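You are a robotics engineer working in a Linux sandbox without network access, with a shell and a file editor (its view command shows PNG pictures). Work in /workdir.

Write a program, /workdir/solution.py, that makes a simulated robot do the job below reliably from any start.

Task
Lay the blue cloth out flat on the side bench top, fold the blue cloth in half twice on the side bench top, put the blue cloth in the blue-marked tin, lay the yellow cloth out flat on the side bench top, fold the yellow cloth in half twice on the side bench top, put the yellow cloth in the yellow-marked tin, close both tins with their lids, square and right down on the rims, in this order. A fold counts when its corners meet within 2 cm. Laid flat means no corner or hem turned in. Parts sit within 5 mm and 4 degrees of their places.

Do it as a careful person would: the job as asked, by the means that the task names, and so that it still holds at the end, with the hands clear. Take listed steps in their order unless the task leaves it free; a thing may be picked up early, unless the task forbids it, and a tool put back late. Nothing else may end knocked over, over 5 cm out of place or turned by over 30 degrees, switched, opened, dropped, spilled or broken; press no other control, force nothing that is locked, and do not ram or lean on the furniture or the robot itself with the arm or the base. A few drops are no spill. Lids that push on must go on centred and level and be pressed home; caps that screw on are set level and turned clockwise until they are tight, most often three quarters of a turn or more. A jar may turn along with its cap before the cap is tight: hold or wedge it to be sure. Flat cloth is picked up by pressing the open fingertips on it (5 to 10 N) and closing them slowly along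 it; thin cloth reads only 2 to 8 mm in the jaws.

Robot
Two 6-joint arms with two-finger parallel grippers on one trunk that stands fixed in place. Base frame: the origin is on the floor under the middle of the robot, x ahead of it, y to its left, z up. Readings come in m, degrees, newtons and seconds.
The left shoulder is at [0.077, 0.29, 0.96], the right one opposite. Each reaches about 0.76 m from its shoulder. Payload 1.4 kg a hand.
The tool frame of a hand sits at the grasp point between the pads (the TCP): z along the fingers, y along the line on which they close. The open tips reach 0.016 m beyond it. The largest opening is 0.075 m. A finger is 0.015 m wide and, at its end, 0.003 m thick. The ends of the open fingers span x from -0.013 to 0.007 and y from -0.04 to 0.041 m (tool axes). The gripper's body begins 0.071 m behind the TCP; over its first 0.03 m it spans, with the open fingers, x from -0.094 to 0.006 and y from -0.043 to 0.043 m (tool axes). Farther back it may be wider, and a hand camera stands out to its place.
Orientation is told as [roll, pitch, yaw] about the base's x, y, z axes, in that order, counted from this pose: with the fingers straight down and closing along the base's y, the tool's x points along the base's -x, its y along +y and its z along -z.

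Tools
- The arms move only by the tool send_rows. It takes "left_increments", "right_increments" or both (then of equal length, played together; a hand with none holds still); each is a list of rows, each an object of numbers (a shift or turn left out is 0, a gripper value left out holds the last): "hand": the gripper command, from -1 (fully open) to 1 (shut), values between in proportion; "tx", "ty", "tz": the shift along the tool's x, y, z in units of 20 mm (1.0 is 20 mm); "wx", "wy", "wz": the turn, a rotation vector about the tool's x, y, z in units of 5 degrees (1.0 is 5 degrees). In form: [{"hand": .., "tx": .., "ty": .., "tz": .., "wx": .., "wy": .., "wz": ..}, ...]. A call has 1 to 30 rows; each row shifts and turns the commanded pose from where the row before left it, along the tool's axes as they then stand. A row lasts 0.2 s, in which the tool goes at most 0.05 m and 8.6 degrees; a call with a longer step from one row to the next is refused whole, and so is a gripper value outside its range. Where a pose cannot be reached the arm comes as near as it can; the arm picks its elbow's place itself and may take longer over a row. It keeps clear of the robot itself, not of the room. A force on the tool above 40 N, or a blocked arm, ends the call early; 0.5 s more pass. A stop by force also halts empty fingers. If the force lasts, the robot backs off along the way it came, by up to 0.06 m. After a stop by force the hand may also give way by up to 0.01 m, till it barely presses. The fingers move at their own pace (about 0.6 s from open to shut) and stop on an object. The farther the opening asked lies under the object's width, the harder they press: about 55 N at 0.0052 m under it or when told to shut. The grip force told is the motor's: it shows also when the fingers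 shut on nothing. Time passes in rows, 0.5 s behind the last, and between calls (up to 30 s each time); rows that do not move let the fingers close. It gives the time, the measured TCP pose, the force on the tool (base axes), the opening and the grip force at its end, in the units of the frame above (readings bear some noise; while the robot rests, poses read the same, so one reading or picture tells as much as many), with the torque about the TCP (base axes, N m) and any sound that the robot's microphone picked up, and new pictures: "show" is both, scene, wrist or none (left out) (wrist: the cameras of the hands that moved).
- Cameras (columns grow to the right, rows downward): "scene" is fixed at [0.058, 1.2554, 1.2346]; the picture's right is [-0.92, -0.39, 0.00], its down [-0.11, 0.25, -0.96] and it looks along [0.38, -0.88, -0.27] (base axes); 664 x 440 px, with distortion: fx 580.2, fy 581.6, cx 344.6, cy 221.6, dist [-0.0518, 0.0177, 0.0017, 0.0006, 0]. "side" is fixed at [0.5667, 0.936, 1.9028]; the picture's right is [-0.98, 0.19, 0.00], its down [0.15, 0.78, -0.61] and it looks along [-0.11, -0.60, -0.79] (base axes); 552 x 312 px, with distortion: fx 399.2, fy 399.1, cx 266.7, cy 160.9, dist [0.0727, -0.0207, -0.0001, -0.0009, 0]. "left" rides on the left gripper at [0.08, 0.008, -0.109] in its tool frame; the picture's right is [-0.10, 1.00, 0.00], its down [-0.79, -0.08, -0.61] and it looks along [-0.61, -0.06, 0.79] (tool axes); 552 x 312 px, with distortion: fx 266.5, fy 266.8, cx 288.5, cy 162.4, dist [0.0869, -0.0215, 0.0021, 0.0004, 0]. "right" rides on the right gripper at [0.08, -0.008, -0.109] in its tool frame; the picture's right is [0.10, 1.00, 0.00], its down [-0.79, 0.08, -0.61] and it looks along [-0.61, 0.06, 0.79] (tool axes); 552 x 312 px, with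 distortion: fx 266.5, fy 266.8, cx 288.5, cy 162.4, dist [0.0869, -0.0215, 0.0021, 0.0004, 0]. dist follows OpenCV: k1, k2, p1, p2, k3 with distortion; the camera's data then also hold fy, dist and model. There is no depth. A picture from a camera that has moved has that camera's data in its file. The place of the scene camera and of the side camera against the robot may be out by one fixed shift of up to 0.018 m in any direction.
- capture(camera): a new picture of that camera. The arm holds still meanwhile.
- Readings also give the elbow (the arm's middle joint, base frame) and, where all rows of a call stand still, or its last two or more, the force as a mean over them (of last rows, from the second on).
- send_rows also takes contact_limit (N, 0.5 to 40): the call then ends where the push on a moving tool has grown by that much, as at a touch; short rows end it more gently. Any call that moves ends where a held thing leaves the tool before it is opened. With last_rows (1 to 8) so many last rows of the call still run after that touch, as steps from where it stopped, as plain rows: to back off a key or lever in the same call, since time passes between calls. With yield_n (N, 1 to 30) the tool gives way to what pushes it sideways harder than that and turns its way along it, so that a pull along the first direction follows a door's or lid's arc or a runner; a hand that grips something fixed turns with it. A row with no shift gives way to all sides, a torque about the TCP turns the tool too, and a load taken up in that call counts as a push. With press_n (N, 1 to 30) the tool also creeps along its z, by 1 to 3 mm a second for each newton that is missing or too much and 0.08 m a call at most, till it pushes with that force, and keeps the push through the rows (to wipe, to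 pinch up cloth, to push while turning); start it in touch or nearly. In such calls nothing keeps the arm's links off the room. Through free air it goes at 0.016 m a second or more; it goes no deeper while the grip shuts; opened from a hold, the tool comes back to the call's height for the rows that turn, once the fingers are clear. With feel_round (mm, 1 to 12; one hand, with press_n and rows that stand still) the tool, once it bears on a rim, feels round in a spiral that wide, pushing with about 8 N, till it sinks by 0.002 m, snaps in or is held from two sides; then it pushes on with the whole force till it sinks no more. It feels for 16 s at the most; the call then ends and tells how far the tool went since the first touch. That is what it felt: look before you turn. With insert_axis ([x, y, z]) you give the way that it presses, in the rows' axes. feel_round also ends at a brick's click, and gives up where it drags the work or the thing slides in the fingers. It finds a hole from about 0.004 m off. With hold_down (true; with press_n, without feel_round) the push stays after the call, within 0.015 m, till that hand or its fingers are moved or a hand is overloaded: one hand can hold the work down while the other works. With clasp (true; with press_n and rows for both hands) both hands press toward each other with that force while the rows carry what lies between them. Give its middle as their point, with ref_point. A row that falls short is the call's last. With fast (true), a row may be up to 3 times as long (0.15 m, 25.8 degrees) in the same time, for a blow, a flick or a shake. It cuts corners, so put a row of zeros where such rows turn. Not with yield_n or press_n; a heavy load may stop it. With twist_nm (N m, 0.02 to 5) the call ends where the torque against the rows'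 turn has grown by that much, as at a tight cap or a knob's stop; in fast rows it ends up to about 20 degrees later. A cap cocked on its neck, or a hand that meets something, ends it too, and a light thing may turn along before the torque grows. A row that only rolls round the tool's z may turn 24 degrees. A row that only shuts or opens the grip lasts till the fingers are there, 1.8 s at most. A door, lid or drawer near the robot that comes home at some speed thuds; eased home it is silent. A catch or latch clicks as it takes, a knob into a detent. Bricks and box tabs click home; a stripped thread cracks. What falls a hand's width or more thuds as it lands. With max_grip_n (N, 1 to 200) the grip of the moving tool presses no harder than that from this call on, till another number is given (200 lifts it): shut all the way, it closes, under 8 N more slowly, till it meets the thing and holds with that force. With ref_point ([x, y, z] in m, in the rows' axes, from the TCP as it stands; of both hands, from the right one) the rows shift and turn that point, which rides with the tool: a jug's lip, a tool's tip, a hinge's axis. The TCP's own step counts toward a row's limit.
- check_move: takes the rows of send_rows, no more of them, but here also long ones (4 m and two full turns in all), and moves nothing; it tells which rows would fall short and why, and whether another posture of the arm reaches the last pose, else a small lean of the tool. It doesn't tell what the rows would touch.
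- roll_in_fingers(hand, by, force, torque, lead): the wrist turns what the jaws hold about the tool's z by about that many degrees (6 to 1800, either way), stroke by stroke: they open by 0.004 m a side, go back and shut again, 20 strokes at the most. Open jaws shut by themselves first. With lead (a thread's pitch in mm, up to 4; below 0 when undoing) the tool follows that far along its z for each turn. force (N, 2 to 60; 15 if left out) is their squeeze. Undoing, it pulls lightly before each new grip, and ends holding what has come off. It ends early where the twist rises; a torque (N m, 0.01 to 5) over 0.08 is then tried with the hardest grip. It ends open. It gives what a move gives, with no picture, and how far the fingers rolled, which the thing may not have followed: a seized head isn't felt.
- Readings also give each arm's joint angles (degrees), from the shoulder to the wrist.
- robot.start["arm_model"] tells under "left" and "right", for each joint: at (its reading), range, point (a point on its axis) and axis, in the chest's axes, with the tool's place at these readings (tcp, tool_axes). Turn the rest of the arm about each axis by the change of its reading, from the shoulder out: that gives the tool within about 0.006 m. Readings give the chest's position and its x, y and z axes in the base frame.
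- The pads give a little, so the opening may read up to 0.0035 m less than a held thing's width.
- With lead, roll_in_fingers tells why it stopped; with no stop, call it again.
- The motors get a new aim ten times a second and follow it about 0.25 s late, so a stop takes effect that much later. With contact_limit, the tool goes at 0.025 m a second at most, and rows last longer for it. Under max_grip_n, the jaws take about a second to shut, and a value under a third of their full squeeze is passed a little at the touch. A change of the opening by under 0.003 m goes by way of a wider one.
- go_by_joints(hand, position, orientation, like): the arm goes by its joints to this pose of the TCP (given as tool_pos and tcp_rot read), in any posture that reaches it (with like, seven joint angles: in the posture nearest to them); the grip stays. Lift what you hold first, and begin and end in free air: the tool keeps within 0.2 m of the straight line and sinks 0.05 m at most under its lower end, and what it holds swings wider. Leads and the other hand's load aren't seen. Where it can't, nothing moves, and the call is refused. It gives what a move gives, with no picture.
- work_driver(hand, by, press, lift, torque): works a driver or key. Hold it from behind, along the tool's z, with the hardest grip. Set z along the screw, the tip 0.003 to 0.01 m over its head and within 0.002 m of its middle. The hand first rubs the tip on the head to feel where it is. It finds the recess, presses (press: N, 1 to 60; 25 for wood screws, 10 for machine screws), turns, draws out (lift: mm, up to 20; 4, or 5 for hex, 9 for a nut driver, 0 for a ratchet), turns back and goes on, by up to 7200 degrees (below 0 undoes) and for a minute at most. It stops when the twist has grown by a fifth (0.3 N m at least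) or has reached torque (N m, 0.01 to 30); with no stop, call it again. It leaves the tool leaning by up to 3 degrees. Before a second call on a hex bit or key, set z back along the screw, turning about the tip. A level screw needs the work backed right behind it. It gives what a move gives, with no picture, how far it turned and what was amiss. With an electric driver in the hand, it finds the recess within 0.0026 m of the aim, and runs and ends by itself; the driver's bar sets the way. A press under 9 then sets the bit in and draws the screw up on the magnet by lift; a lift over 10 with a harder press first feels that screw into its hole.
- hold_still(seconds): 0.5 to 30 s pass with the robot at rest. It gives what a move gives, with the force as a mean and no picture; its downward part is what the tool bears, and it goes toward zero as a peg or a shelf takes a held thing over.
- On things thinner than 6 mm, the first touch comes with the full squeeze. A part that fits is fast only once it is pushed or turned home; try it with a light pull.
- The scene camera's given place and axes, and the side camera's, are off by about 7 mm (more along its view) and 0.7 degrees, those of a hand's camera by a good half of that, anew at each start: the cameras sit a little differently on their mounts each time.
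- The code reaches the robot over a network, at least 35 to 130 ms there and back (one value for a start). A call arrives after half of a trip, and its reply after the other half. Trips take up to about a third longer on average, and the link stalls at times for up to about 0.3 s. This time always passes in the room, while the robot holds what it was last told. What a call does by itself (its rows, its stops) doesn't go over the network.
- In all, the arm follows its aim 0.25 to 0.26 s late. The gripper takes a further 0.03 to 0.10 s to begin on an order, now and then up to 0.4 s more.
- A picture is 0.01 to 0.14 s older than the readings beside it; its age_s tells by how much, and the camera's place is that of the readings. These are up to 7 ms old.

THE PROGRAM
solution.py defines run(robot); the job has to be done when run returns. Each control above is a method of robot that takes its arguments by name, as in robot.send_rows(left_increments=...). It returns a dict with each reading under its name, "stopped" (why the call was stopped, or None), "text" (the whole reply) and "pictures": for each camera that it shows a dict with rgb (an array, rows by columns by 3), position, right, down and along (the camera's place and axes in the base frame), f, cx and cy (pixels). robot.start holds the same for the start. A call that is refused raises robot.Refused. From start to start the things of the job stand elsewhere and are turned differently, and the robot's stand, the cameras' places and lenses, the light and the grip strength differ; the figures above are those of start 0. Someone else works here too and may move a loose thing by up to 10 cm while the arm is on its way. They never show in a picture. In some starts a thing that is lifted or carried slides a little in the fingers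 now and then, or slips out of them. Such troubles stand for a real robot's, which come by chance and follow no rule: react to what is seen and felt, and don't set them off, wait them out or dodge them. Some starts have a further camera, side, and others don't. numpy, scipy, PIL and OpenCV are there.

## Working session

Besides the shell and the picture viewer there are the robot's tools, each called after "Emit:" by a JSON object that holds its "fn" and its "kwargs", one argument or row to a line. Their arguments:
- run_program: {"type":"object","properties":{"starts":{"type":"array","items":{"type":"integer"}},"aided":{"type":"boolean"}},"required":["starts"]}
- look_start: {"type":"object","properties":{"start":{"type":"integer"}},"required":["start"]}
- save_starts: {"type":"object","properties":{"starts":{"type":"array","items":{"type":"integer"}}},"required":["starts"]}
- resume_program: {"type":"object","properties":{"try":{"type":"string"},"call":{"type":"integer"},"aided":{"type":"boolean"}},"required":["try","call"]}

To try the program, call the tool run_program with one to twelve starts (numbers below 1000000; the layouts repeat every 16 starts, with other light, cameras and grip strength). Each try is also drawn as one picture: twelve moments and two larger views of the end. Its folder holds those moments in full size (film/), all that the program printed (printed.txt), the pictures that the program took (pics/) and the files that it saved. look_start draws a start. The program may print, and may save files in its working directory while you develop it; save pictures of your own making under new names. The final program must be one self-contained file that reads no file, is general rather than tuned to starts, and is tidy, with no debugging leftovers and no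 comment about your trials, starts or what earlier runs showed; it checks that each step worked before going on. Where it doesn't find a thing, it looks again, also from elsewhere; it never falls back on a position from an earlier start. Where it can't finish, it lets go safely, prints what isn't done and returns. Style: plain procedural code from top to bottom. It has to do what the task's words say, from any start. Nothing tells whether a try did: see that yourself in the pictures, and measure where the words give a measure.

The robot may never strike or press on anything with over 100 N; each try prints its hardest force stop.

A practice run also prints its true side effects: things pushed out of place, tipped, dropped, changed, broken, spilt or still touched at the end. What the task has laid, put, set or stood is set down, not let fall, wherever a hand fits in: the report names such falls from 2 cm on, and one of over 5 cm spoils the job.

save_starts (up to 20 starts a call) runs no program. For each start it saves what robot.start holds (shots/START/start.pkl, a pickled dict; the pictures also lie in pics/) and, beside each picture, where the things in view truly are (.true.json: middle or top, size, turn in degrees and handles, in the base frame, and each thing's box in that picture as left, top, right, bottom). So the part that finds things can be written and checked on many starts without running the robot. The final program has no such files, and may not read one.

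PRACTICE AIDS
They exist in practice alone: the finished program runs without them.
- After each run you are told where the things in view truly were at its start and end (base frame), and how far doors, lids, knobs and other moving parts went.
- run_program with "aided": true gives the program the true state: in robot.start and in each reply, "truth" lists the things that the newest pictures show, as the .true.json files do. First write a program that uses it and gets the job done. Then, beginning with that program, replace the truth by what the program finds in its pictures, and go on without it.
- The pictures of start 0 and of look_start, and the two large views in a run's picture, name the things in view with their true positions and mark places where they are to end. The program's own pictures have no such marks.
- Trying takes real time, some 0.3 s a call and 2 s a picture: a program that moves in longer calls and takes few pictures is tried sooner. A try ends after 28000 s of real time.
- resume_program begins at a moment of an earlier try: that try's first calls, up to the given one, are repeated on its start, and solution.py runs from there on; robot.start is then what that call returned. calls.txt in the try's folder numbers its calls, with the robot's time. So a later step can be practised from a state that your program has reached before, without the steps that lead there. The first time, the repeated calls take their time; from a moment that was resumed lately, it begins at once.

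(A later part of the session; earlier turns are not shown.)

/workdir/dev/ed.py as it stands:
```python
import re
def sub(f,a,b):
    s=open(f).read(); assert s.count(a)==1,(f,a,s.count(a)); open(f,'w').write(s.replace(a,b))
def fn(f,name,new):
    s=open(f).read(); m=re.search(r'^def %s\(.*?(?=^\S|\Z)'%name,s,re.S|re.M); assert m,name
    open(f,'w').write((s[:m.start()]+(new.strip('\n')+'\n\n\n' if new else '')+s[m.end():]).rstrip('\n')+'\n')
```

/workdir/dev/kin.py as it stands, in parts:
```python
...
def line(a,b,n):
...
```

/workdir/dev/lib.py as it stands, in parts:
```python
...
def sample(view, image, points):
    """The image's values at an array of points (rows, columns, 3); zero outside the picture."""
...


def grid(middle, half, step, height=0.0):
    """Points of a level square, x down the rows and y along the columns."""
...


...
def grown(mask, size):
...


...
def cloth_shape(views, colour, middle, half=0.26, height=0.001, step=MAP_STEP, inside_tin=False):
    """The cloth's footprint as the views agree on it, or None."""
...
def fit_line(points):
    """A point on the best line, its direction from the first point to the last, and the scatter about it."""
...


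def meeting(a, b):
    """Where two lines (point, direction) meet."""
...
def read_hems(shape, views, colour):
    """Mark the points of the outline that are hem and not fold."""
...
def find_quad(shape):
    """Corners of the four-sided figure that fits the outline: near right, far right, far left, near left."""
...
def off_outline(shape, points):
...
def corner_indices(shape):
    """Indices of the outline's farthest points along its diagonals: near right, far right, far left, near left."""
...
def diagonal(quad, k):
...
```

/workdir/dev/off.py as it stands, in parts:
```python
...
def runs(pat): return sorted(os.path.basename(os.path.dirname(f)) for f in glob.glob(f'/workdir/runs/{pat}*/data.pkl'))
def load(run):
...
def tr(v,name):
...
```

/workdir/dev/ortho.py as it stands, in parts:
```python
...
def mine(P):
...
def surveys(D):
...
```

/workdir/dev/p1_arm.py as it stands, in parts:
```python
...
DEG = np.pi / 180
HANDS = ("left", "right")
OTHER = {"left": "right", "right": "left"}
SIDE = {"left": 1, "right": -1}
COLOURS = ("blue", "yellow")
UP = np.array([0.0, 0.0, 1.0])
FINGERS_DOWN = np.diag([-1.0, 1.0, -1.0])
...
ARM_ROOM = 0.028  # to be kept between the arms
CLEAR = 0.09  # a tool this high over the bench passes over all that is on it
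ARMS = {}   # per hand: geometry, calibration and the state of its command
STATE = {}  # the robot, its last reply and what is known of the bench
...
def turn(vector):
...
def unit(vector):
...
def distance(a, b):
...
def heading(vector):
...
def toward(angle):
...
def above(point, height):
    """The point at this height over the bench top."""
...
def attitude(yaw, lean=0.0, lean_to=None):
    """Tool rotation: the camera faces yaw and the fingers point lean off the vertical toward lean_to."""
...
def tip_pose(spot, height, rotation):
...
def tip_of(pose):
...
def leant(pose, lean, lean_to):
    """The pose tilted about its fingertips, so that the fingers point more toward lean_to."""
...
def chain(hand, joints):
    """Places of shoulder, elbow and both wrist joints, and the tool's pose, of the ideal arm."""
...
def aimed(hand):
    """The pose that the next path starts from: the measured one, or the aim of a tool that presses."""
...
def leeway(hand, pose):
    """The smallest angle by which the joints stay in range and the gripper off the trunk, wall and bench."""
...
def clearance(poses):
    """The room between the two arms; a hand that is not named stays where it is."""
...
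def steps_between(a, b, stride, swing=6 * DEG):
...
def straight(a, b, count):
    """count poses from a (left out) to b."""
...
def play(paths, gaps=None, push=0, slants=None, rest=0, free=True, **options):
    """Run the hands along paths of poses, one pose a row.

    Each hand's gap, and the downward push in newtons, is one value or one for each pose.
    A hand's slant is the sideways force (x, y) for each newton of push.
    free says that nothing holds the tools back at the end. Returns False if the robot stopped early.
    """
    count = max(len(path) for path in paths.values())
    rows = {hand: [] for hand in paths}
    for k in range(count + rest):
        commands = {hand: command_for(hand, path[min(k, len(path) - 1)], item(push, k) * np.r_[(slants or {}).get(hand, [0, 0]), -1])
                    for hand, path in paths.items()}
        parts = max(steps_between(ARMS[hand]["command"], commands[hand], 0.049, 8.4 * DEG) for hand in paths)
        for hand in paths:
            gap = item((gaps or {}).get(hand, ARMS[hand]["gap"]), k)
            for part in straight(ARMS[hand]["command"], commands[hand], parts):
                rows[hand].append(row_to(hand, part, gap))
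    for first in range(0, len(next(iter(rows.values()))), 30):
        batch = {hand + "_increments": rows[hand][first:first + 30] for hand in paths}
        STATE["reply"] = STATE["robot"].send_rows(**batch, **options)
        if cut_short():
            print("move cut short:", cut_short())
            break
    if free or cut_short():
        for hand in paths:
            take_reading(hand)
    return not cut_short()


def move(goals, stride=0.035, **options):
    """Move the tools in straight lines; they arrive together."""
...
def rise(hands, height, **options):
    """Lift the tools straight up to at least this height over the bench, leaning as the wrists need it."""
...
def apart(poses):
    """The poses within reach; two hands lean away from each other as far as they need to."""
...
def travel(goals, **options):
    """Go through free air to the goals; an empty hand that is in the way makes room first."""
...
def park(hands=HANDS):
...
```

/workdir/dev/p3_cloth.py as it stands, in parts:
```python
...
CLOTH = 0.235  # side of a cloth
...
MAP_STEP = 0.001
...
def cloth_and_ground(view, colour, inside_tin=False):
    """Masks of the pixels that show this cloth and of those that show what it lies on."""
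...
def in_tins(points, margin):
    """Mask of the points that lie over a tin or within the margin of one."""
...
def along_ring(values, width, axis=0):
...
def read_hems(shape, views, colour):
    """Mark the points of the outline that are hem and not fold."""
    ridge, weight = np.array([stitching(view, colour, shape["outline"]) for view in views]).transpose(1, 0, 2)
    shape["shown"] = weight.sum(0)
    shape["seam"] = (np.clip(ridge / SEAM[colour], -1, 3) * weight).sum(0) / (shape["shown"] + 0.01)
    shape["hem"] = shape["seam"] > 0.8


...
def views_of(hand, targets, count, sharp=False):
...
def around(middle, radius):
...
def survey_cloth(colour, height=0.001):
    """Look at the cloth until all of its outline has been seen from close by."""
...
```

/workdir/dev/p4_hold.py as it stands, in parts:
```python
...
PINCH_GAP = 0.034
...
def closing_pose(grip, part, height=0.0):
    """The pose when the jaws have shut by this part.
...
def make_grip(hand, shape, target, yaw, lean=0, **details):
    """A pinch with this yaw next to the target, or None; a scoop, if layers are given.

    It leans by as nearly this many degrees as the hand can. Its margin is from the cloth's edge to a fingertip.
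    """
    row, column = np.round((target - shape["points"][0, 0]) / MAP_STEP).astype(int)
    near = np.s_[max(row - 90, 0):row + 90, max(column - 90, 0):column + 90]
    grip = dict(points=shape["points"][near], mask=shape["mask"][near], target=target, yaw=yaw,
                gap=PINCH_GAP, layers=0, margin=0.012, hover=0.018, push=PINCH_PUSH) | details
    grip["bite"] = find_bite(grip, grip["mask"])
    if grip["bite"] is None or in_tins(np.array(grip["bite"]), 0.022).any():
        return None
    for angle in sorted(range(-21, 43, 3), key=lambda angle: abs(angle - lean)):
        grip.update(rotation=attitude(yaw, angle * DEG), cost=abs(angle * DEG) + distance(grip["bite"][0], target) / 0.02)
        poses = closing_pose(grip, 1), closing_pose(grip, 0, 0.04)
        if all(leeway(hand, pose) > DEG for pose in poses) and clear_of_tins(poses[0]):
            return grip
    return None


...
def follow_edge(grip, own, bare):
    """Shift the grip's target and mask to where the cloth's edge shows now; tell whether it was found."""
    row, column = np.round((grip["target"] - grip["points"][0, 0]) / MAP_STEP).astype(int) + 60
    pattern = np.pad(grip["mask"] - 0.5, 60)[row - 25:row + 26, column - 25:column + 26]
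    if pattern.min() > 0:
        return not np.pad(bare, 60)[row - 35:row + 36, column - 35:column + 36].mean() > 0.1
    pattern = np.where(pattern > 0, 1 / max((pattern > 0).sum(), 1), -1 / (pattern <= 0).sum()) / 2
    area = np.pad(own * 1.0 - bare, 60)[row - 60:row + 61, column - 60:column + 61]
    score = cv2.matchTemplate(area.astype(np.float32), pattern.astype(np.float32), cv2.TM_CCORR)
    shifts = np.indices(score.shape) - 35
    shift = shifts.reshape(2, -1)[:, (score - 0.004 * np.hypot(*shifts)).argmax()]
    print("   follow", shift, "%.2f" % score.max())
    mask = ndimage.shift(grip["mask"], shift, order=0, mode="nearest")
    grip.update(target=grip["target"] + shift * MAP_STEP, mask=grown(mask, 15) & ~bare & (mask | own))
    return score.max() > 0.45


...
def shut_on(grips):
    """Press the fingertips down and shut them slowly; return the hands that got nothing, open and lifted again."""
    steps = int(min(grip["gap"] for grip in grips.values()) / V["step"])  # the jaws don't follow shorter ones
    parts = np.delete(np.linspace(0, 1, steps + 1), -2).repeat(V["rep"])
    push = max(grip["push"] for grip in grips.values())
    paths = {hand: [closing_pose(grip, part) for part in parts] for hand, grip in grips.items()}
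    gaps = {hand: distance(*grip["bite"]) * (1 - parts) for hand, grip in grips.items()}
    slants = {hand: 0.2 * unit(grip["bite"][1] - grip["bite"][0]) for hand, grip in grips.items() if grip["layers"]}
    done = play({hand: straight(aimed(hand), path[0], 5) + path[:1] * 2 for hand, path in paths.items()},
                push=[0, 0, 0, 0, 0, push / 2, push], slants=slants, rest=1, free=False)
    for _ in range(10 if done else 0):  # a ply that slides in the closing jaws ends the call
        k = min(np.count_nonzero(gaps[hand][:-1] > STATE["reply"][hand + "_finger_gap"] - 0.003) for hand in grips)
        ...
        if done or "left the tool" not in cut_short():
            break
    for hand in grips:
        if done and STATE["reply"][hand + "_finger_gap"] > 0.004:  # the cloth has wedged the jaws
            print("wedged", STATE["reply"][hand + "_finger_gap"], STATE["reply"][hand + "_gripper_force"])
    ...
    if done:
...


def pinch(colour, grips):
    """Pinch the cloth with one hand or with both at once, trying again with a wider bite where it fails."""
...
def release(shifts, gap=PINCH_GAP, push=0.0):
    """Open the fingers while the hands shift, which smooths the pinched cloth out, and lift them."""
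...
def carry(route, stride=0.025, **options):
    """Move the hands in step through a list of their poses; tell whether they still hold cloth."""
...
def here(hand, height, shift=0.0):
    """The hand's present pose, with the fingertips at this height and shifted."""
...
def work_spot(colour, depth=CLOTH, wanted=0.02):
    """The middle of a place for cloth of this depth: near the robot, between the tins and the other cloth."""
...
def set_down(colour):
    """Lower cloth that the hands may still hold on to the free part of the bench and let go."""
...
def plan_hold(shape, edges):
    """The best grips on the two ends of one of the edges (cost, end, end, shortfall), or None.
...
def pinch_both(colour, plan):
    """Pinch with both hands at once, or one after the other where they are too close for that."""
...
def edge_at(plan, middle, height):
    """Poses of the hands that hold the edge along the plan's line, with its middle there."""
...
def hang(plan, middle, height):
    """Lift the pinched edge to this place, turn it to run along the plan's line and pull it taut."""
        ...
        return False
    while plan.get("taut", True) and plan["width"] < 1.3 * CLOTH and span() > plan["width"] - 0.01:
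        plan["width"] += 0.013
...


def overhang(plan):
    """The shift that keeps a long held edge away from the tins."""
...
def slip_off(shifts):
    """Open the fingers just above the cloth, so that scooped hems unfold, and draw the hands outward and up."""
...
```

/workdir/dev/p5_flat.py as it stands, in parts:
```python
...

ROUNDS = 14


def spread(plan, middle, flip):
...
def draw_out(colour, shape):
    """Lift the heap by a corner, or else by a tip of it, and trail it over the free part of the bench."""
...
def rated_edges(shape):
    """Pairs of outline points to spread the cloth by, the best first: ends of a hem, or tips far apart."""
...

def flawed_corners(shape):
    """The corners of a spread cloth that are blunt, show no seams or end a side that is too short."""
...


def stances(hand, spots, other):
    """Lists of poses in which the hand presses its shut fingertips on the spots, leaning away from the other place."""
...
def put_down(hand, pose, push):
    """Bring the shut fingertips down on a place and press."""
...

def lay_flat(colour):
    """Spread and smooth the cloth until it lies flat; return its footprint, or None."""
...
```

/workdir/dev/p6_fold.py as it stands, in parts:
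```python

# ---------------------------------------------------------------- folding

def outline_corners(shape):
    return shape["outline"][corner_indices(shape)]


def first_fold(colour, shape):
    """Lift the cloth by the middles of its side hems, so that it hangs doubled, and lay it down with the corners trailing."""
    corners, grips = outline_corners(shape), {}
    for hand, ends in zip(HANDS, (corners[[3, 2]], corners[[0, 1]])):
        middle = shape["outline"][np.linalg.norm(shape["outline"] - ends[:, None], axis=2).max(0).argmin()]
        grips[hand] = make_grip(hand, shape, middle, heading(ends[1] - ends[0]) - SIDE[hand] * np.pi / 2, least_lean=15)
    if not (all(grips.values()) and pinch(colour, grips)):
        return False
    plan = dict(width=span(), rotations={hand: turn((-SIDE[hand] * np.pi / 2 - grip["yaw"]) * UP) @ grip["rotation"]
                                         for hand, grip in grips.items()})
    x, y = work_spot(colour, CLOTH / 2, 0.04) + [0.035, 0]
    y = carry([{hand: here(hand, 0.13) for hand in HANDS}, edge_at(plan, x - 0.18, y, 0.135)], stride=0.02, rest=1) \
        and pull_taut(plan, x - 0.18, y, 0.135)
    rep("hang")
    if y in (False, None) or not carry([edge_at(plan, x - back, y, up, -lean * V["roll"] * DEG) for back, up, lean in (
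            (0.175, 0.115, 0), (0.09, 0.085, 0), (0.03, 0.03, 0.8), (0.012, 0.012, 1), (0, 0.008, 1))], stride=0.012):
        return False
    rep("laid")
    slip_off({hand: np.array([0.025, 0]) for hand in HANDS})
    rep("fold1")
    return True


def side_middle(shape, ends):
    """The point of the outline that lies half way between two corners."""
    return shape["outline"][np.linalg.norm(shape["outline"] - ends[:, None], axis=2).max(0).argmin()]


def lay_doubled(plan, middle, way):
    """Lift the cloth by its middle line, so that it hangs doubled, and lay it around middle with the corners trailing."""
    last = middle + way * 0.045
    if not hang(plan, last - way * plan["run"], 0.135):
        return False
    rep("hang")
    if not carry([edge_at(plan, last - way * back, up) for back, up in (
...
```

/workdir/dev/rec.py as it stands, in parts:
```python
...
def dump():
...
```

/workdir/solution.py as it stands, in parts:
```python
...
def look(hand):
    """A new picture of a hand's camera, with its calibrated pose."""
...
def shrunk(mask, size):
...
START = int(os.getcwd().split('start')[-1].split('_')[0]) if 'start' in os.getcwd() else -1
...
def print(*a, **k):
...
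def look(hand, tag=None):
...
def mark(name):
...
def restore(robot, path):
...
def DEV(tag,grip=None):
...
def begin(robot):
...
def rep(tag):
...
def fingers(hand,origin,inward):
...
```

```bash
cd /workdir/dev; sed -i '/^import matplotlib/,$d' t_c.py; cat > plot.py <<'E'
import numpy as np, cv2
def scatter(x,y,name,c=None,S=340):
    im=np.full((S,S,3),255,np.uint8); x=np.array(x,float); y=np.array(y,float); lo=np.array([x.min(),y.min()]); hi=np.array([x.max(),y.max()]); m=lambda p:(int(30+(p[0]-lo[0])/(hi[0]-lo[0])*(S-40)),int(S-20-(p[1]-lo[1])/(hi[1]-lo[1])*(S-40)))
    for k in (0,1):
        st=min(s for s in (.01,.02,.05,.1,.2,.5,1,2,5,10,20,50,100) if (hi[k]-lo[k])/s<9)
        for t in np.arange(np.ceil(lo[k]/st)*st,hi[k],st):
            a,b=lo.copy(),hi.copy(); a[k]=b[k]=t; cv2.line(im,m(a),m(b),(220,220,220)); p=m(a); cv2.putText(im,'%g'%round(t,2),(p[0]-28*k-6*(1-k),p[1]+14*(1-k)),0,.35,(0,0,0))
    for i,p in enumerate(zip(x,y)): cv2.circle(im,m(p),2,(0,0,255) if c is not None and c[i] else (200,0,0),-1)
    cv2.putText(im,name,(40,14),0,.5,(0,0,0)); return im
def show(ims): cv2.imwrite('/workdir/view/a.png',np.hstack(ims))
E
python3 - <<'E'
from plot import *; import pickle
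R=np.array(pickle.load(open('corners.pkl','rb')))
show([scatter(R[:,0].clip(-15,40),R[:,k+1].clip(-99,25 if k==0 else 200),n,R[:,5]>5) for k,n in enumerate(['blunt','bend','minbend','seam'])])
E
```

```text
(no output)
```

View /workdir/view/a.png

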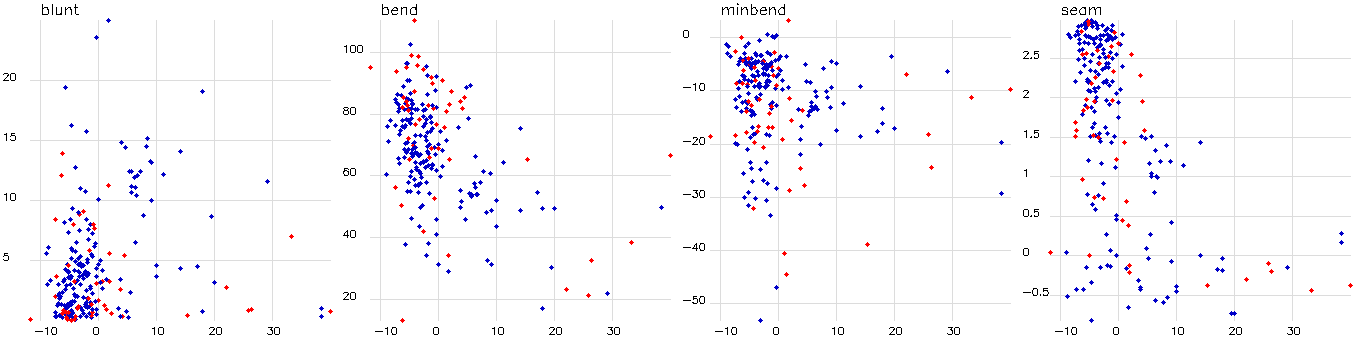

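```bash
cd /workdir/dev; cat > t_c.py <<'E'
from ortho import *
def bluntness(views, colour, tip, out):
    found=[]
    P=grid(tip,0.075,0.0007,0.002)
    for view in views:
        way=view['place']-above(tip,0); clear=sample(view,np.pad(~grown(ARMS[view['hand']]['fingers'],9)[2:-2,2:-2],2),grid(tip-out*.015,0.04,0.004)).mean()
        found.append((clear**8*way[2]*.25**3/(way@way)**2,view))
    w,view=max(found,key=lambda f:f[0])
    sh=cloth_shape([view],colour,tip,0.075,0.002,0.0007); o=sh['outline']
    k=np.where(np.linalg.norm(o-tip,axis=1)<.03,o@out,-9).argmax(); k=k+(np.arange(-25,26)[o.take(k+np.arange(-25,26),axis=0,mode='wrap')@out>o[k]@out-.005]).mean().round().astype(int)
    r=[]
    for lo,hi in ((20,42),(15,30)):
        a,b=(fit_line(o.take(k+s*np.arange(lo,hi),axis=0,mode='wrap')) for s in (1,-1)); m=meeting(a,b); r.append(off_outline(sh,m[None])[0]*np.sign((m-o[k])@out)*1e3)
    A,B=(unit(o.take(k+s*np.arange(6,13),axis=0,mode='wrap').mean(0)-o[k%len(o)]) for s in (1,-1))
    d=np.array([-out[1],out[0]]); t=np.arange(-.03,.03,.0006); Q=o[k%len(o)]-out*.012-t[:,None,None]*out-t[None,:,None]*d
    im=sample(view,view['rgb'],np.dstack([Q,np.full(Q.shape[:2],STATE['bench_z']+.002)])); im=np.clip(im*200/np.percentile(im.max(2),80),0,255).astype(np.uint8)
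    return r+[np.arccos(A@B)/DEG,w],im
rows=[];ims=[]
for r in sum([runs(p) for p in sys.argv[1:]],[]):
    D=load(r)
    if 'fix' not in STATE: continue
    for i,s in enumerate(surveys(D)):
        V=[D['views'][j] for j in s[0]]; col=s[1][0]
        t=[x for x in (tr(v,col+' cloth') for v in V) if x]
        if not t or t[-1]['lies_open']<.85: continue
        sh=cloth_shape(V,*s[1],**s[2]); read_hems(sh,V,col); c=mine(t[-1]['own_corners']); z=np.array(t[-1]['own_corners'])[:,2]-.73
        K=corner_indices(sh); P=sh['outline'][K]; J=[np.linalg.norm(c-p,axis=1).argmin() for p in P]; q=find_quad(sh)
        for n,(k,j) in enumerate(zip(K,J)):
            seam=min(sh["seam"].take(k+w*np.arange(8,30),mode="wrap").mean() for w in (1,-1))
            f,im=bluntness(V,col,P[n],diagonal(q,n)); ims.append(im)
            rows.append((-(c[j]-P[n])@diagonal(q,n)*1e3,*f,seam,z[j]*1e3,j,int(r[:3]),int(r[9:]),i))
pickle.dump((rows,ims),open('corners.pkl','wb'))
E
python3 t_c.py 047 056; python3 - <<'E'
from plot import *; import pickle
R,I=pickle.load(open('corners.pkl','rb')); R=np.array(R)
top=np.hstack([scatter(R[:,0].clip(-15,30),R[:,k+1].clip(-10,25 if k<2 else 200),n,R[:,5]<.6,400) for k,n in enumerate(['blunt','near','angle','w'])])
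K=[k for k in np.argsort(-R[:,3]) if R[k,5]>.6][:48]; T=[]
for k in K:
    im=np.ascontiguousarray(I[k][:100,:100,::-1]); cv2.putText(im,'%d %d %d'%(R[k,0],R[k,1],R[k,3]),(0,10),0,.4,(0,0,0)); cv2.putText(im,'%d_%d c%d z%d'%tuple(R[k,[8,9,7,6]]),(0,97),0,.35,(255,255,255)); T.append(im)
cv2.imwrite('/workdir/view/a.png',np.vstack([top]+[np.hstack(T[i:i+16]) for i in (0,16,32)]))
E
```

```text
(no output)
```

View /workdir/view/a.png

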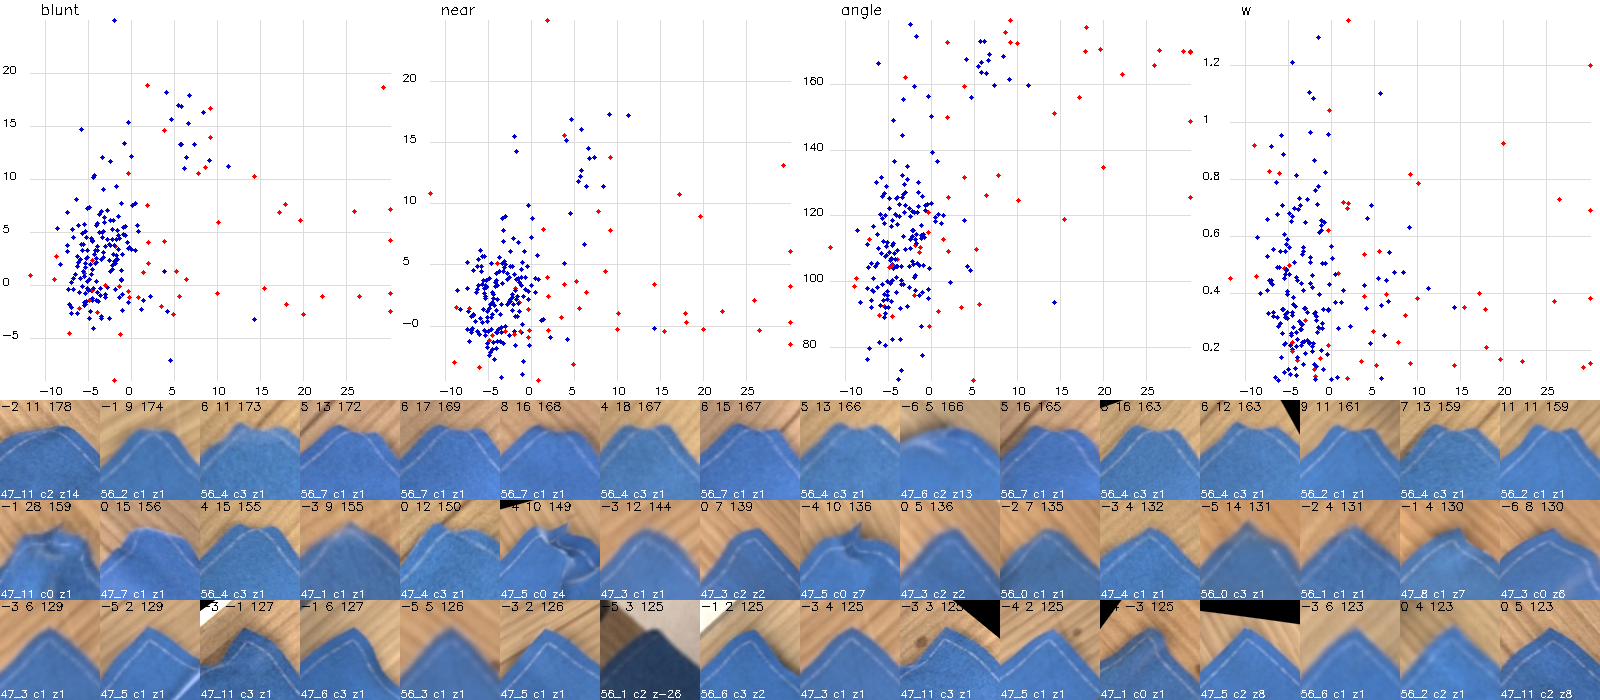

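```bash
cd /workdir/dev
cp p5_flat.py ../old/p5_d.py; python3 - <<'E'
from ed import *
sub('p1_arm.py','''        parts = max(steps_between(ARMS[hand]["command"], commands[hand], 0.049, 8.4 * DEG) for hand in paths)
''','''        parts = max(steps_between(ARMS[hand]["command"], commands[hand], 0.049 * pace, 8.4 * DEG * pace) for hand in paths)
''')
sub('p1_arm.py','''    rows = {hand: [] for hand in paths}
''','''    rows, pace = {hand: [] for hand in paths}, 3 if options.get("fast") else 1
''')
sub('p3_cloth.py','''    shape["shown"] = weight.sum(0)
''','''    shape["views"], shape["shown"] = views, weight.sum(0)
''')
sub('p4_hold.py','/ V["step"])','/ 0.0033)')
sub('p4_hold.py','.repeat(V["rep"])','.repeat(2 if steps < 15 else 1)')
sub('p4_hold.py','_finger_gap"] > 0.004:  #','_finger_gap"] > 0.005:  #')
sub('p4_hold.py','while plan.get("taut", True) and plan','while plan')
sub('p4_hold.py','''    if pattern.min() > 0:
        return not np.pad(bare, 60)[row - 35:row + 36, column - 35:column + 36].mean() > 0.1
''','''    if pattern.min() > 0:
        return (bare & shrunk(grip["mask"], 15)).sum() < 300
''')
sub('p4_hold.py','''    near = np.s_[max(row - 90, 0):row + 90, max(column - 90, 0):column + 90]
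''','''    half = int(2.4 * details.get("gap", PINCH_GAP) / MAP_STEP)
    near = np.s_[max(row - half, 0):row + half, max(column - half, 0):column + half]
''')
fn('p5_flat.py','spread','''
def shake(plan, middle, kind):
    offsets = {1: [(0.06, 0), (-0.06, 0)] * 5, 2: [(0, 0.13), (0, 0.13), (0, 0)] * 4, 3: ([(0.05, 0)] * 2 + [(-0.05, 0)] * 2) * 3}[kind]
    route = [apart(edge_at(plan, middle + overhang(plan) + [ahead, 0], CLOTH + 0.05 + up)) for ahead, up in offsets + [(0, 0)]]
    return play({hand: [poses[hand] for poses in route] for hand in HANDS}, rest=10, free=False, fast=True)


def spread(plan, middle, flip=False, kind=0):
    """Lift the cloth by the held edge and lay it down, trailing behind that edge; flip turns it over."""
    way = np.array([-plan["way"] if flip else plan["way"], 0])
    first, last = middle - way * (CLOTH / 2 + 0.07), middle + way * (CLOTH / 2 - 0.035)
    first[0] = max(first[0], STATE["near"] - 0.03, ARMS["left"]["base"][0] + 0.18)
    if kind and not (hang(plan, middle, CLOTH + 0.05) and shake(plan, middle, kind)):
        return False
    if not ((carry([edge_at(plan, first + overhang(plan), CLOTH + 0.03)], rest=3) if kind else hang(plan, first, CLOTH + 0.03))
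            and HUNG(plan) and carry([edge_at(plan, spot + overhang(plan), height) for spot, height in (
            (first + way * 0.01, 0.215), (first + way * 0.06, 0.19), (first + way * 0.12, 0.155), (last - way * 0.01, 0.03),
            (last + way * 0.006, 0.018), (last, 0.004))], stride=0.02)):
        return False
    DEV("laid")
    release({hand: (plan["rotations"][hand] @ grip["rotation"].T @ np.r_[unit(grip["bite"][0] - grip["bite"][1]), 0])[:2]
             * (0 if flip else 0.7 * PINCH_GAP) for hand, grip in plan["grips"].items()}, push=0 if flip else 5)
    return True
''')
fn('p5_flat.py','flawed_corners','''
def outline_corners(shape):
    return shape["outline"][corner_indices(shape)]


def tip_angle(colour, shape, tip, out):
    """The angle of the outline at a corner that points this way, in the view that shows it best."""
    def merit(view):
        way = view["place"] - above(tip, 0)
        shown = sample(view, ~grown(ARMS[view["hand"]]["fingers"], 9), grid(tip - out * 0.015, 0.04, 0.004)).mean()
        return shown ** 8 * way[2] / (way @ way) ** 2

    near = cloth_shape([max(shape["views"], key=merit)], colour, tip, 0.075, 0.002, 0.0007)
    if near is None:
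        return np.pi
    reach = np.where(np.linalg.norm(near["outline"] - tip, axis=1) < 0.03, near["outline"] @ out, -1)
    steps = reach.argmax() + np.arange(-25, 26)
    outline = np.roll(near["outline"], -round(steps[reach.take(steps, mode="wrap") > reach.max() - 0.005].mean()), 0)
    return np.arccos(unit(outline[6:13].mean(0) - outline[0]) @ unit(outline[-12:-5].mean(0) - outline[0]) * 0.9999)


def tucked_corners(colour, shape):
    """For each corner of a spread cloth, whether it is turned in: it is blunt then, or shows no seams."""
    quad, corners = find_quad(shape), corner_indices(shape)
    seams = np.array([min(shape["seam"].take(k + way * np.arange(8, 30), mode="wrap").mean() for way in (1, -1)) for k in corners])
    angles = np.array([tip_angle(colour, shape, shape["outline"][k], diagonal(quad, n)) for n, k in enumerate(corners)])
    print("flat? area %.2f hem %.2f %.1f" % (shape["area"] / CLOTH ** 2, shape["hem"].mean(), along_ring(shape["seam"], 12).min()),
          np.round(slack(shape).ravel() * 1e3), np.round(angles / DEG), np.round(seams, 1))
    return (angles > 145 * DEG) | (seams < 0.5)


def slack(shape):
    """By how much the corners are too close together, for each of the SPANS."""
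    ends = outline_corners(shape)[SPANS]
    return CLOTH * np.sqrt([[1], [1], [2]]) - np.linalg.norm(ends[:, :, 0] - ends[:, :, 1], axis=2)
''')
sub('p5_flat.py','ROUNDS = 14\n','''ROUNDS = 14
SPANS = np.array([[[0, 3], [1, 2]], [[0, 1], [3, 2]], [[0, 2], [1, 3]]])  # between corners: across, along and diagonal
''')
fn('p5_flat.py','sweep','''
def stroke(lines, push):
    """Press a hand's shut fingertips on the start of each of two lines and draw them along, both at once."""
    for line in lines:
        while in_tins(line[1], 0.022) and distance(*line) > 0.004:
            line[1] += unit(line[0] - line[1]) * 0.004
    options = [(a[0] + b[0], dict(zip(hands, (a[1], b[1])))) for hands in (HANDS, HANDS[::-1]) for a, b in
               itertools.product(stances(hands[0], lines[0], lines[1][0]), stances(hands[1], lines[1], lines[0][0]))]
    for _, poses in sorted(options, key=lambda option: option[0]):
        if all(clearance({hand: (first[0] + up * UP, first[1]) for (hand, (first, _)), up in zip(poses.items(), (0, lift))})
               > ARM_ROOM + 0.012 for lift in (0, 0.07)):
            if all(put_down(hand, first, push) for hand, (first, _) in poses.items()):
                play({hand: straight(*ends, 5) for hand, ends in poses.items()}, push=push, rest=2, free=False)
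                print("  stroked", *[(hand[0], np.round(tip_of(a)[:2], 2), round(distance(a[0], b[0]) * 1e3), fingers(hand, tip_of(a)[:2], unit(b[0] - a[0])[:2]).split("inner")[1][:-7]) for hand, (a, b) in poses.items()])
            rise(HANDS, 0.03, stride=0.015)
            return rise(HANDS, CLEAR, gaps=dict.fromkeys(HANDS, PINCH_GAP))
    print("no stance")
    return False


def stretch(shape):
    """Draw apart the pairs of corners between which the cloth is slackest."""
    corners, quad, short = outline_corners(shape), find_quad(shape), slack(shape)
    worst = short.max(1).argmax()
    for ends, length in zip(SPANS[worst], short[worst]):
        if length > 0.004:
            spots = [corners[k] - diagonal(quad, k) * 0.014 for k in ends]
            stroke([[a, a + unit(a - b) * (length / 2 + 0.016)] for a, b in (spots, spots[::-1])], 4)
''')
fn('p5_flat.py','skim','')
fn('p5_flat.py','lay_flat','''
def respread(colour, shape, edges, **manner):
    """Spread the cloth by the best of these edges, or draw it out with one hand where two can't hold it."""
    plan = plan_hold(shape, edges)
    if plan is None:
        done = draw_out(colour, shape)
    else:
        print("plan: way", plan["way"], "cost %.1f" % plan["cost"], "yaws", np.round(plan["yaws"] / DEG), manner)
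        STATE["tried"] += [grip["target"] for grip in plan["grips"].values()]
        done = pinch_both(colour, plan) and spread(plan, work_spot(colour) + [0, plan["shift"]], **manner)
    set_down(colour)
    if done:
        STATE["cloths"][colour], STATE["tried"] = around(work_spot(colour), 0.16), []
    return done


def lay_flat(colour):
    """Spread and stretch the cloth until it lies flat; return its footprint, or None."""
    stretches, kinds = 0, [1, 2, 3]
    for _ in range(ROUNDS):
        park(["right"])
        shape = survey_cloth(colour)
        DEV("state")
        if shape is None:
            return None
        edges, kind = rated_edges(shape)[:8], 0
        if shape["area"] > 0.8 * CLOTH ** 2:
            tucked, corners = tucked_corners(colour, shape), outline_corners(shape)
            if tucked.any() and not kinds:
                return EAR(colour, shape, tucked)
            if not tucked.any() and slack(shape).max() < 0.006 + 0.0015 * stretches:
                if along_ring(shape["seam"], 12).min() > 0.3:
                    return shape
            elif not tucked.any() and stretches < 3:
                stretch(shape)
                stretches += 1
                continue
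            edges = [(cost + 4, *rest) for cost, *rest in edges[:3]] + [
                (4 * tucked[ends].sum() + STATE["chance"].uniform(0, 1) + sum(map(tried_before, corners[ends])), *corners[ends], 0)
                for ends in SPANS[:2].reshape(4, 2)]
            kind = kinds.pop(0) if tucked.any() and shape["area"] > 0.88 * CLOTH ** 2 else 0
        stretches = 0
        respread(colour, shape, edges, kind=kind)
    return None
''')
open('p6_fold.py','w').write('''

# ---------------------------------------------------------------- folding

def side_middle(shape, ends):
    """The point of the outline that lies half way between two corners."""
    return shape["outline"][np.linalg.norm(shape["outline"] - ends[:, None], axis=2).max(0).argmin()]


def first_fold(colour, shape):
    """Lift the cloth by the middles of its side hems, so that it hangs doubled, and lay it down with the corners trailing."""
    corners, grips = outline_corners(shape), {}
    for hand, ends in zip(HANDS, (corners[[3, 2]], corners[[0, 1]])):
        yaw = heading(ends[1] - ends[0]) - SIDE[hand] * np.pi / 2
        grips[hand] = make_grip(hand, shape, side_middle(shape, ends), yaw, 15, margin=0.007)
    if not (all(grips.values()) and pinch(colour, grips)):
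        return False
    plan = dict(line=toward(np.pi / 2), rotations={hand: turn((-SIDE[hand] * np.pi / 2 - grip["yaw"]) * UP) @ grip["rotation"]
                                                   for hand, grip in grips.items()})
    middle = work_spot(colour, CLOTH / 2, 0.04)
    STATE["cloths"][colour] = around(middle, 0.13)
    route = ((-0.145, 0.135), (-0.14, 0.115), (-0.055, 0.085), (0.005, 0.03), (0.023, 0.012), (0.035, 0.008))
    if not (hang(plan, middle + [route[0][0], 0], route[0][1]) and [rep("hang")]
            and carry([edge_at(plan, middle + [ahead, 0], up) for ahead, up in route[1:]], stride=0.012)):
        return False
    slip_off(dict.fromkeys(HANDS, np.array([0.025, 0])))
    rep("fold1")
    return True


def second_fold(colour, shape):
    """Lift the doubled cloth by a wide, firm pinch in its middle, which takes both layers, and lay it down to the right."""
    corners = outline_corners(shape)
    hem, crease = side_middle(shape, corners[[0, 3]]), side_middle(shape, corners[[1, 2]])
    yaw = heading(corners[3] - corners[0]) - np.pi / 2
    grip = make_grip("left", shape, hem + (crease - hem) * V["part"] + toward(yaw + np.pi / 2) * V["aside"], yaw, gap=0.064, push=12)
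    if not (grip and pinch(colour, {"left": grip})):
        return False
    rep("pinched")
    look("left")
    middle, rotation = work_spot(colour, CLOTH / 2, 0.04) - [0.035, 0.01], turn(-yaw * UP) @ grip["rotation"]
    STATE["cloths"][colour] = around(middle + [0.02, 0], 0.09)
    route = [{"left": leant(tip_pose(middle + [0, aside], up, rotation), roll * DEG, np.pi / 2)} for aside, up, roll in (
        (0.11, 0.125, 0), (0.105, 0.1, 0), (0.03, 0.068, 15), (-0.01, 0.03, 35), (-0.03, 0.01, 45),
        (-0.05, 0.026, 45), (-0.07, 0.05, 40), (-0.07, 0.09, 10))]
    if not (carry([{"left": here("left", 0.125)}, route[0]], stride=0.015, rest=2) and [rep("hang")] and carry(route[1:5], stride=0.012, rest=1)):
        return False
    move({"left": here("left", 0.016)}, gaps={"left": 0.02}, rest=2, free=False)
    carry(route[5:], stride=0.012)
    rep("fold2")
    return True


def scoop_up(colour, grip):
    """Scoop the folded cloth up by its edge with the right hand, until no layer is left behind."""
    for _ in range(3):
        if not pinch(colour, {"right": grip}):
            return False
        outer, inner = grip["bite"]
        inward = unit(inner - outer)
        rep("pinched")
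        if not carry([{"right": here("right", 0.05, inward * 0.02)}], stride=0.012, rest=2):
            return False
        view = look("right")
        strip = np.array([[above(outer + inward * depth - toward(grip["yaw"]) * back, 0.001) for depth in np.arange(0.012, 0.034, 0.002)]
                          for back in np.arange(-0.02, 0.04, 0.002)])
        cloth, bare = (sample(view, mask, strip).mean() for mask in cloth_and_ground(view, colour))
        print("left behind: cloth %.2f bare %.2f gap %.1f" % (cloth, bare, STATE["reply"]["right_finger_gap"] * 1e3))
        if cloth < 0.25 * bare:
            return True
        carry([{"right": tip_pose(inner + inward * 0.006, 0.005, grip["rotation"])}], stride=0.012)
        release({"right": -inward * 0.015})
    return False


def stow(colour, shape):
    """Take the folded cloth by its last fold and trail it into its tin."""
    corners, tin = find_quad(shape), STATE["tins"][colour]
    yaw, square = heading(corners[1] - corners[0]), heading(STATE["tins"]["yellow"] - STATE["tins"]["blue"])
    lean = next((lean for lean in range(0, 43, 3) if leeway("right", tip_pose(tin, 0.01, attitude(square, lean * DEG))) > 0), 0)
    park(["left"])
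    grip = make_grip("right", shape, corners[0] + V["f4"] * (corners[1] - corners[0]), yaw, lean, layers=4, push=V["p4"], hover=0.03)
    if not (grip and scoop_up(colour, grip)):
        return False
    ends = (shape["outline"] - grip["bite"][1]) @ toward(yaw)
    spot = tin - toward(square) * (ends.min() + ends.max()) / 2
    rotation = turn((square - yaw) * UP) @ grip["rotation"]
    route = [{"right": tip_pose(spot + toward(square + np.pi / 2) * aside, up, rotation)} for aside, up in (
        (0.12, 0.15), (0.06, 0.145), (0.055, 0.105), (0.02, 0.08), (-0.005, 0.058), (-0.027, 0.032), (-0.038, 0.012))]
    if not carry([{"right": here("right", 0.1, [0, 0.02])}, {"right": here("right", 0.15, [0, 0.02])}] + route[:2], stride=0.02, rest=3):
        return False
    rep("hang")
    look("right")
    if not carry(route[2:], stride=0.01, rest=1):
        return False
    rep("in")
    slip_off({"right": toward(square - np.pi / 2) * 0.014})
    rep("stowed")
    print("tin", np.round(tin * 1e3))
    return True
''')
E
cat > x_flat.py <<'E'

ROUNDS=11
def HUNG(plan):
    DEV('hung'); return True
def EAR(colour,shape,tucked):
    STATE['shape']=shape; mark('ear'); c=outline_corners(shape)
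    if not respread(colour,shape,[(4*tucked[e].sum(),*c[e],0) for e in SPANS[:2].reshape(4,2)],flip=True): return None
    for n,push in enumerate((0,3,None)):
        park(['right']); STATE['shape']=shape=survey_cloth(colour); DEV('state'); q=find_quad(shape); c=outline_corners(shape); tucked_corners(colour,shape)
        A=[tip_angle(colour,shape,c[k],diagonal(q,k)) for k in range(4)]; k=int(np.argmax(A)); d=diagonal(q,k); e=q[k]+d*((c[k]-q[k])@d)
        if n==0: mark('flipped')
        if push is None or A[k]<145*DEG: break
        pin,a,b=e-d*.17,e-d*.026,e+d*.025
        O=sorted([(x[0]+2*y[0],h,x[1][0],y[1]) for h in HANDS for x,y in itertools.product(stances(OTHER[h],[pin],a),stances(h,[a,b],pin))],key=lambda o:o[0])
        for _,h,held,(f,l) in O:
            if all(clearance({OTHER[h]:held,h:(p[0]+u*UP,p[1])})>ARM_ROOM+.012 for p,u in ((f,0),(f,.07),(l,0))):
                if put_down(OTHER[h],held,12) and put_down(h,f,push):
                    play({h:straight(f,l,10)},push=push,rest=2,free=False); print('swept',k,h,fingers(h,e,d))
                for x in (h,OTHER[h]): rise([x],.03,stride=.015)
                rise(HANDS,CLEAR,gaps=dict.fromkeys(HANDS,PINCH_GAP)); break
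def extent(shape):
    print('extent',np.round(np.array(cv2.minAreaRect(shape['outline'].astype(np.float32))[1])*1e3),'area %.2f'%(shape['area']/CLOTH**2))
def chain_of(colour):
    STATE['colour']=colour; print('COLOUR',colour,V)
    STATE['shape']=shape=lay_flat(colour); mark('flat')
    if shape is None or not first_fold(colour,shape): return
    park(['right']); STATE['shape']=shape=survey_cloth(colour); mark('fold1'); extent(shape)
    if not second_fold(colour,shape): return
    STATE['shape']=shape=survey_cloth(colour); mark('fold2'); extent(shape)
    if not stow(colour,shape): return
    views_of('right',around(STATE['tins'][colour],0.08),2,True); mark('stowed'); del STATE['cloths'][colour]
    return True
V=dict(part=(.33,.4)[START%2],aside=(0,.003)[START//2%2],f4=(.35,.45)[START//4%2],p4=(9,12)[START%2])
def run(robot):
    begin(robot); chain_of(COLOURS[START//16%2])
E
python3 build.py x_flat; cat > mock.py <<'E'
# dry run of motion code with an ideal robot; shapes come from recorded marks
import sys,os,pickle; os.makedirs('/tmp/m_start0',exist_ok=True); os.chdir('/tmp/m_start0'); open('log.txt','w')
exec(open('/workdir/solution.py').read())
class R:
    Refused=KeyError; start=dict(pictures={})
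    def send_rows(s,**k):
        r=dict(STATE['reply'],stopped=None,text=''); n=0
        for h in HANDS:
            if h+'_increments' not in k: continue
            n=len(k[h+'_increments']); assert all(np.isfinite(list(x.values())).all() for x in k[h+'_increments'])
            p,m=chain(h,ARMS[h]['joints'])[1]; r[h+'_tool_pos']=p; r[h+'_tcp_rot']=Rotation.from_matrix(m@FINGERS_DOWN).as_euler('xyz',degrees=True); r[h+'_finger_gap']=max(ARMS[h]['gap'],.002)
            if leeway(h,aimed(h))<-DEG: print('LEEWAY',h,leeway(h,aimed(h))/DEG,[f.name for f in traceback.extract_stack()[-5:-1]])
        if clearance({})<.02: print('CLEAR',clearance({}))
        r['time']+=n*.2+.6; return r
    def hold_still(s,**k): return STATE['reply']
def approach(hand,colour,grip): return travel({hand:closing_pose(grip,0,.06)},gaps={hand:distance(*grip['bite'])}) and move({hand:closing_pose(grip,0,.02)})
truth=lambda *a,**k:None; look=lambda *a:None
def at(m): restore(R(),m); STATE['colour']=STATE.get('colour','blue'); return STATE['shape']
exec(sys.stdin.read())
builtins.print(open('log.txt').read())
E
python3 mock.py <<'E' | grep -v "no truth" | cut -c1-170
def scoop_up(c,g): return pinch(c,{'right':g})
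s=at('056_start0/mark_244.pkl'); print(slack(s)); CLOTH=.25; stretch(s); CLOTH=.235
for k in (0,1,2,3): s=at('056_start0/mark_244.pkl'); c=outline_corners(s); print(respread('blue',s,[(0,*c[e],0) for e in SPANS[:2].reshape(4,2)[k:k+1]],kind=k))
for e in SPANS.reshape(6,2): print(e,stroke([[a,a+unit(a-b)*.02] for a,b in (c[e],c[e][::-1])],4))
s=at('056_start0/mark_244.pkl'); print(first_fold('blue',s))
s=at('056_start0/mark_282.pkl'); print(second_fold('blue',s))
for c in COLOURS: s=at('063_start0/mark_317.pkl'); print(stow(c,s))
E
```

```text
[0 514s 0r] [[ 0.003 -0.002]
 [ 0.005 -0.004]
 [ 0.012 -0.011]]
[0 528s 0r]   stroked ('r', array([ 0.32, -0.04]), 33, ' 33,-0.0 F -1,0 ') ('l', array([0.5 , 0.19]), 33, ' 34,-0.0 F -1,0 ')
[0 543s 1r]   stroked ('r', array([ 0.53, -0.02]), 21, ' 22,-0.0 F 1,0') ('l', array([0.28, 0.17]), 21, ' 22,-0.0 F 3,0 ')
[0 514s 1r] plan: way -1 cost 0.9 yaws [ 50. -40.] {'kind': 0}
[0 523s 1r]   pinch left [0.27 0.18] yaw 61 lean 0 corner 0 off nan gap 2.0 tilt -0.0 outer -1,-0.0 inner 1,-0.0 F -3,0 T 0.04
[0 536s 1r]   pinch right [ 0.31 -0.05] yaw -30 lean 0 corner 0 off nan gap 2.0 tilt -0.0 outer -1,-0.0 inner 1,-0.0 F 1,0 T 0.03
[0 558s 1r] taut at 0.307 of 0.307
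[0 568s 1r] True
[0 514s 1r] plan: way 1 cost 1.2 yaws [-50.  51.] {'kind': 1}
[0 529s 1r]   pinch left [0.51 0.2 ] yaw -42 lean 0 corner 0 off nan gap 2.0 tilt 0.0 outer -1,-0.0 inner 1,-0.0 F 2,0 T 0.02
[0 529s 1r]   pinch right [ 0.54 -0.03] yaw 59 lean 24 corner 0 off nan gap 2.0 tilt 0.0 outer -1,-0.0 inner 1,-0.0 F -1,0 T -0.05
[0 550s 1r] taut at 0.310 of 0.310
[0 562s 2r] LEEWAY right -2.7341824725374884 ['respread', 'spread', 'release', 'play']
[0 567s 2r] True
[0 514s 2r] plan: way 1 cost 2.2 yaws [-9. 40.] {'kind': 2}
[0 530s 2r]   pinch left [ 0.54 -0.03] yaw -94 lean 39 corner 0 off nan gap 2.0 tilt 0.0 outer -1,-0.0 inner 1,-0.0 F 3,0 T -0.02
[0 530s 2r]   pinch right [ 0.31 -0.05] yaw -45 lean 0 corner 0 off nan gap 2.0 tilt -0.0 outer -1,-0.0 inner 1,-0.0 F 1,0 T 0.04
[0 553s 2r] taut at 0.310 of 0.310
[0 569s 2r] LEEWAY right -1.7180959747218463 ['respread', 'spread', 'release', 'play']
[0 573s 2r] True
[0 514s 3r] plan: way -1 cost 3.9 yaws [42. 55.] {'kind': 3}
[0 529s 3r]   pinch right [0.27 0.18] yaw 36 lean 18 corner 0 off nan gap 2.0 tilt 0.0 outer -1,-0.0 inner 1,-0.0 F 1,0 T 0.04
[0 544s 3r]   pinch left [0.51 0.2 ] yaw -42 lean 0 corner 0 off nan gap 2.0 tilt 0.0 outer -1,-0.0 inner 1,-0.0 F 2,0 T 0.02
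[0 566s 3r] taut at 0.313 of 0.313
[0 584s 3r] True
[0 600s 3r]   stroked ('r', array([ 0.31, -0.05]), 20, ' 21,-0.0 F 0,0') ('l', array([0.27, 0.18]), 20, ' 21,-0.0 F 1,0 ')
[0 602s 3r] [0 3] True
[0 614s 4r]   stroked ('r', array([ 0.54, -0.03]), 20, ' 21,-0.0 F 0,0') ('l', array([0.51, 0.2 ]), 20, ' 21,-0.0 F 1,0 ')
[0 616s 4r] [1 2] True
[0 636s 4r]   stroked ('l', array([ 0.31, -0.05]), 20, ' 21,-0.0 F 3,0 ') ('r', array([ 0.54, -0.03]), 20, ' 20,-0.2 F 2,0')
[0 638s 4r] CLEAR 0.0038263752162762954
[0 639s 4r] [0 1] True
[0 659s 4r]   stroked ('r', array([0.27, 0.18]), 20, ' 21,-0.0 F -2,0 ') ('l', array([0.51, 0.2 ]), 20, ' 20,-0.1 F -3,0')
[0 661s 4r] [3 2] True
[0 673s 5r]   stroked ('r', array([ 0.31, -0.05]), 20, ' 20,-0.0 F -1,0 ') ('l', array([0.51, 0.2 ]), 20, ' 21,-0.0 F -1,0 ')
[0 675s 5r] [0 2] True
[0 688s 5r]   stroked ('r', array([ 0.54, -0.03]), 20, ' 21,-0.0 F 1,0') ('l', array([0.27, 0.18]), 20, ' 21,-0.0 F 3,0 ')
[0 690s 5r] [1 3] True
[0 531s 5r]   pinch left [0.39 0.19] yaw -84 lean 15 corner 0 off nan gap 2.0 tilt 0.0 outer -1,-0.0 inner 1,-0.0 F 3,0 T -0.02
[0 531s 5r]   pinch right [ 0.43 -0.04] yaw 94 lean 15 corner 0 off nan gap 2.0 tilt -0.0 outer -1,-0.0 inner 1,-0.0 F 2,0 T 0.06
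[0 548s 5r] taut at 0.312 of 0.312
[0 558s 5r] True
[0 591s 5r]   pinch left [0.37 0.07] yaw 2 lean 0 corner 0 off nan gap 2.0 tilt -0.0 outer -1,-0.0 inner 1,-0.0 F -2,-0 T 0.02
[0 605s 5r] True
[0 653s 5r]   pinch right [ 0.38 -0.  ] yaw 3 lean 0 corner 0 off nan gap 2.0 tilt 7.0 outer -1,-0.1 inner 1,0.1 F 1,1 T 0.03
[0 669s 5r] tin [ 404. -219.]
[0 669s 5r] True
[0 653s 5r]   pinch right [ 0.38 -0.  ] yaw 3 lean 21 corner 0 off nan gap 2.0 tilt 7.0 outer -1,-0.2 inner 1,0.1 F 1,1 T 0.03
[0 669s 5r] tin [ 585. -218.]
[0 669s 5r] True
```

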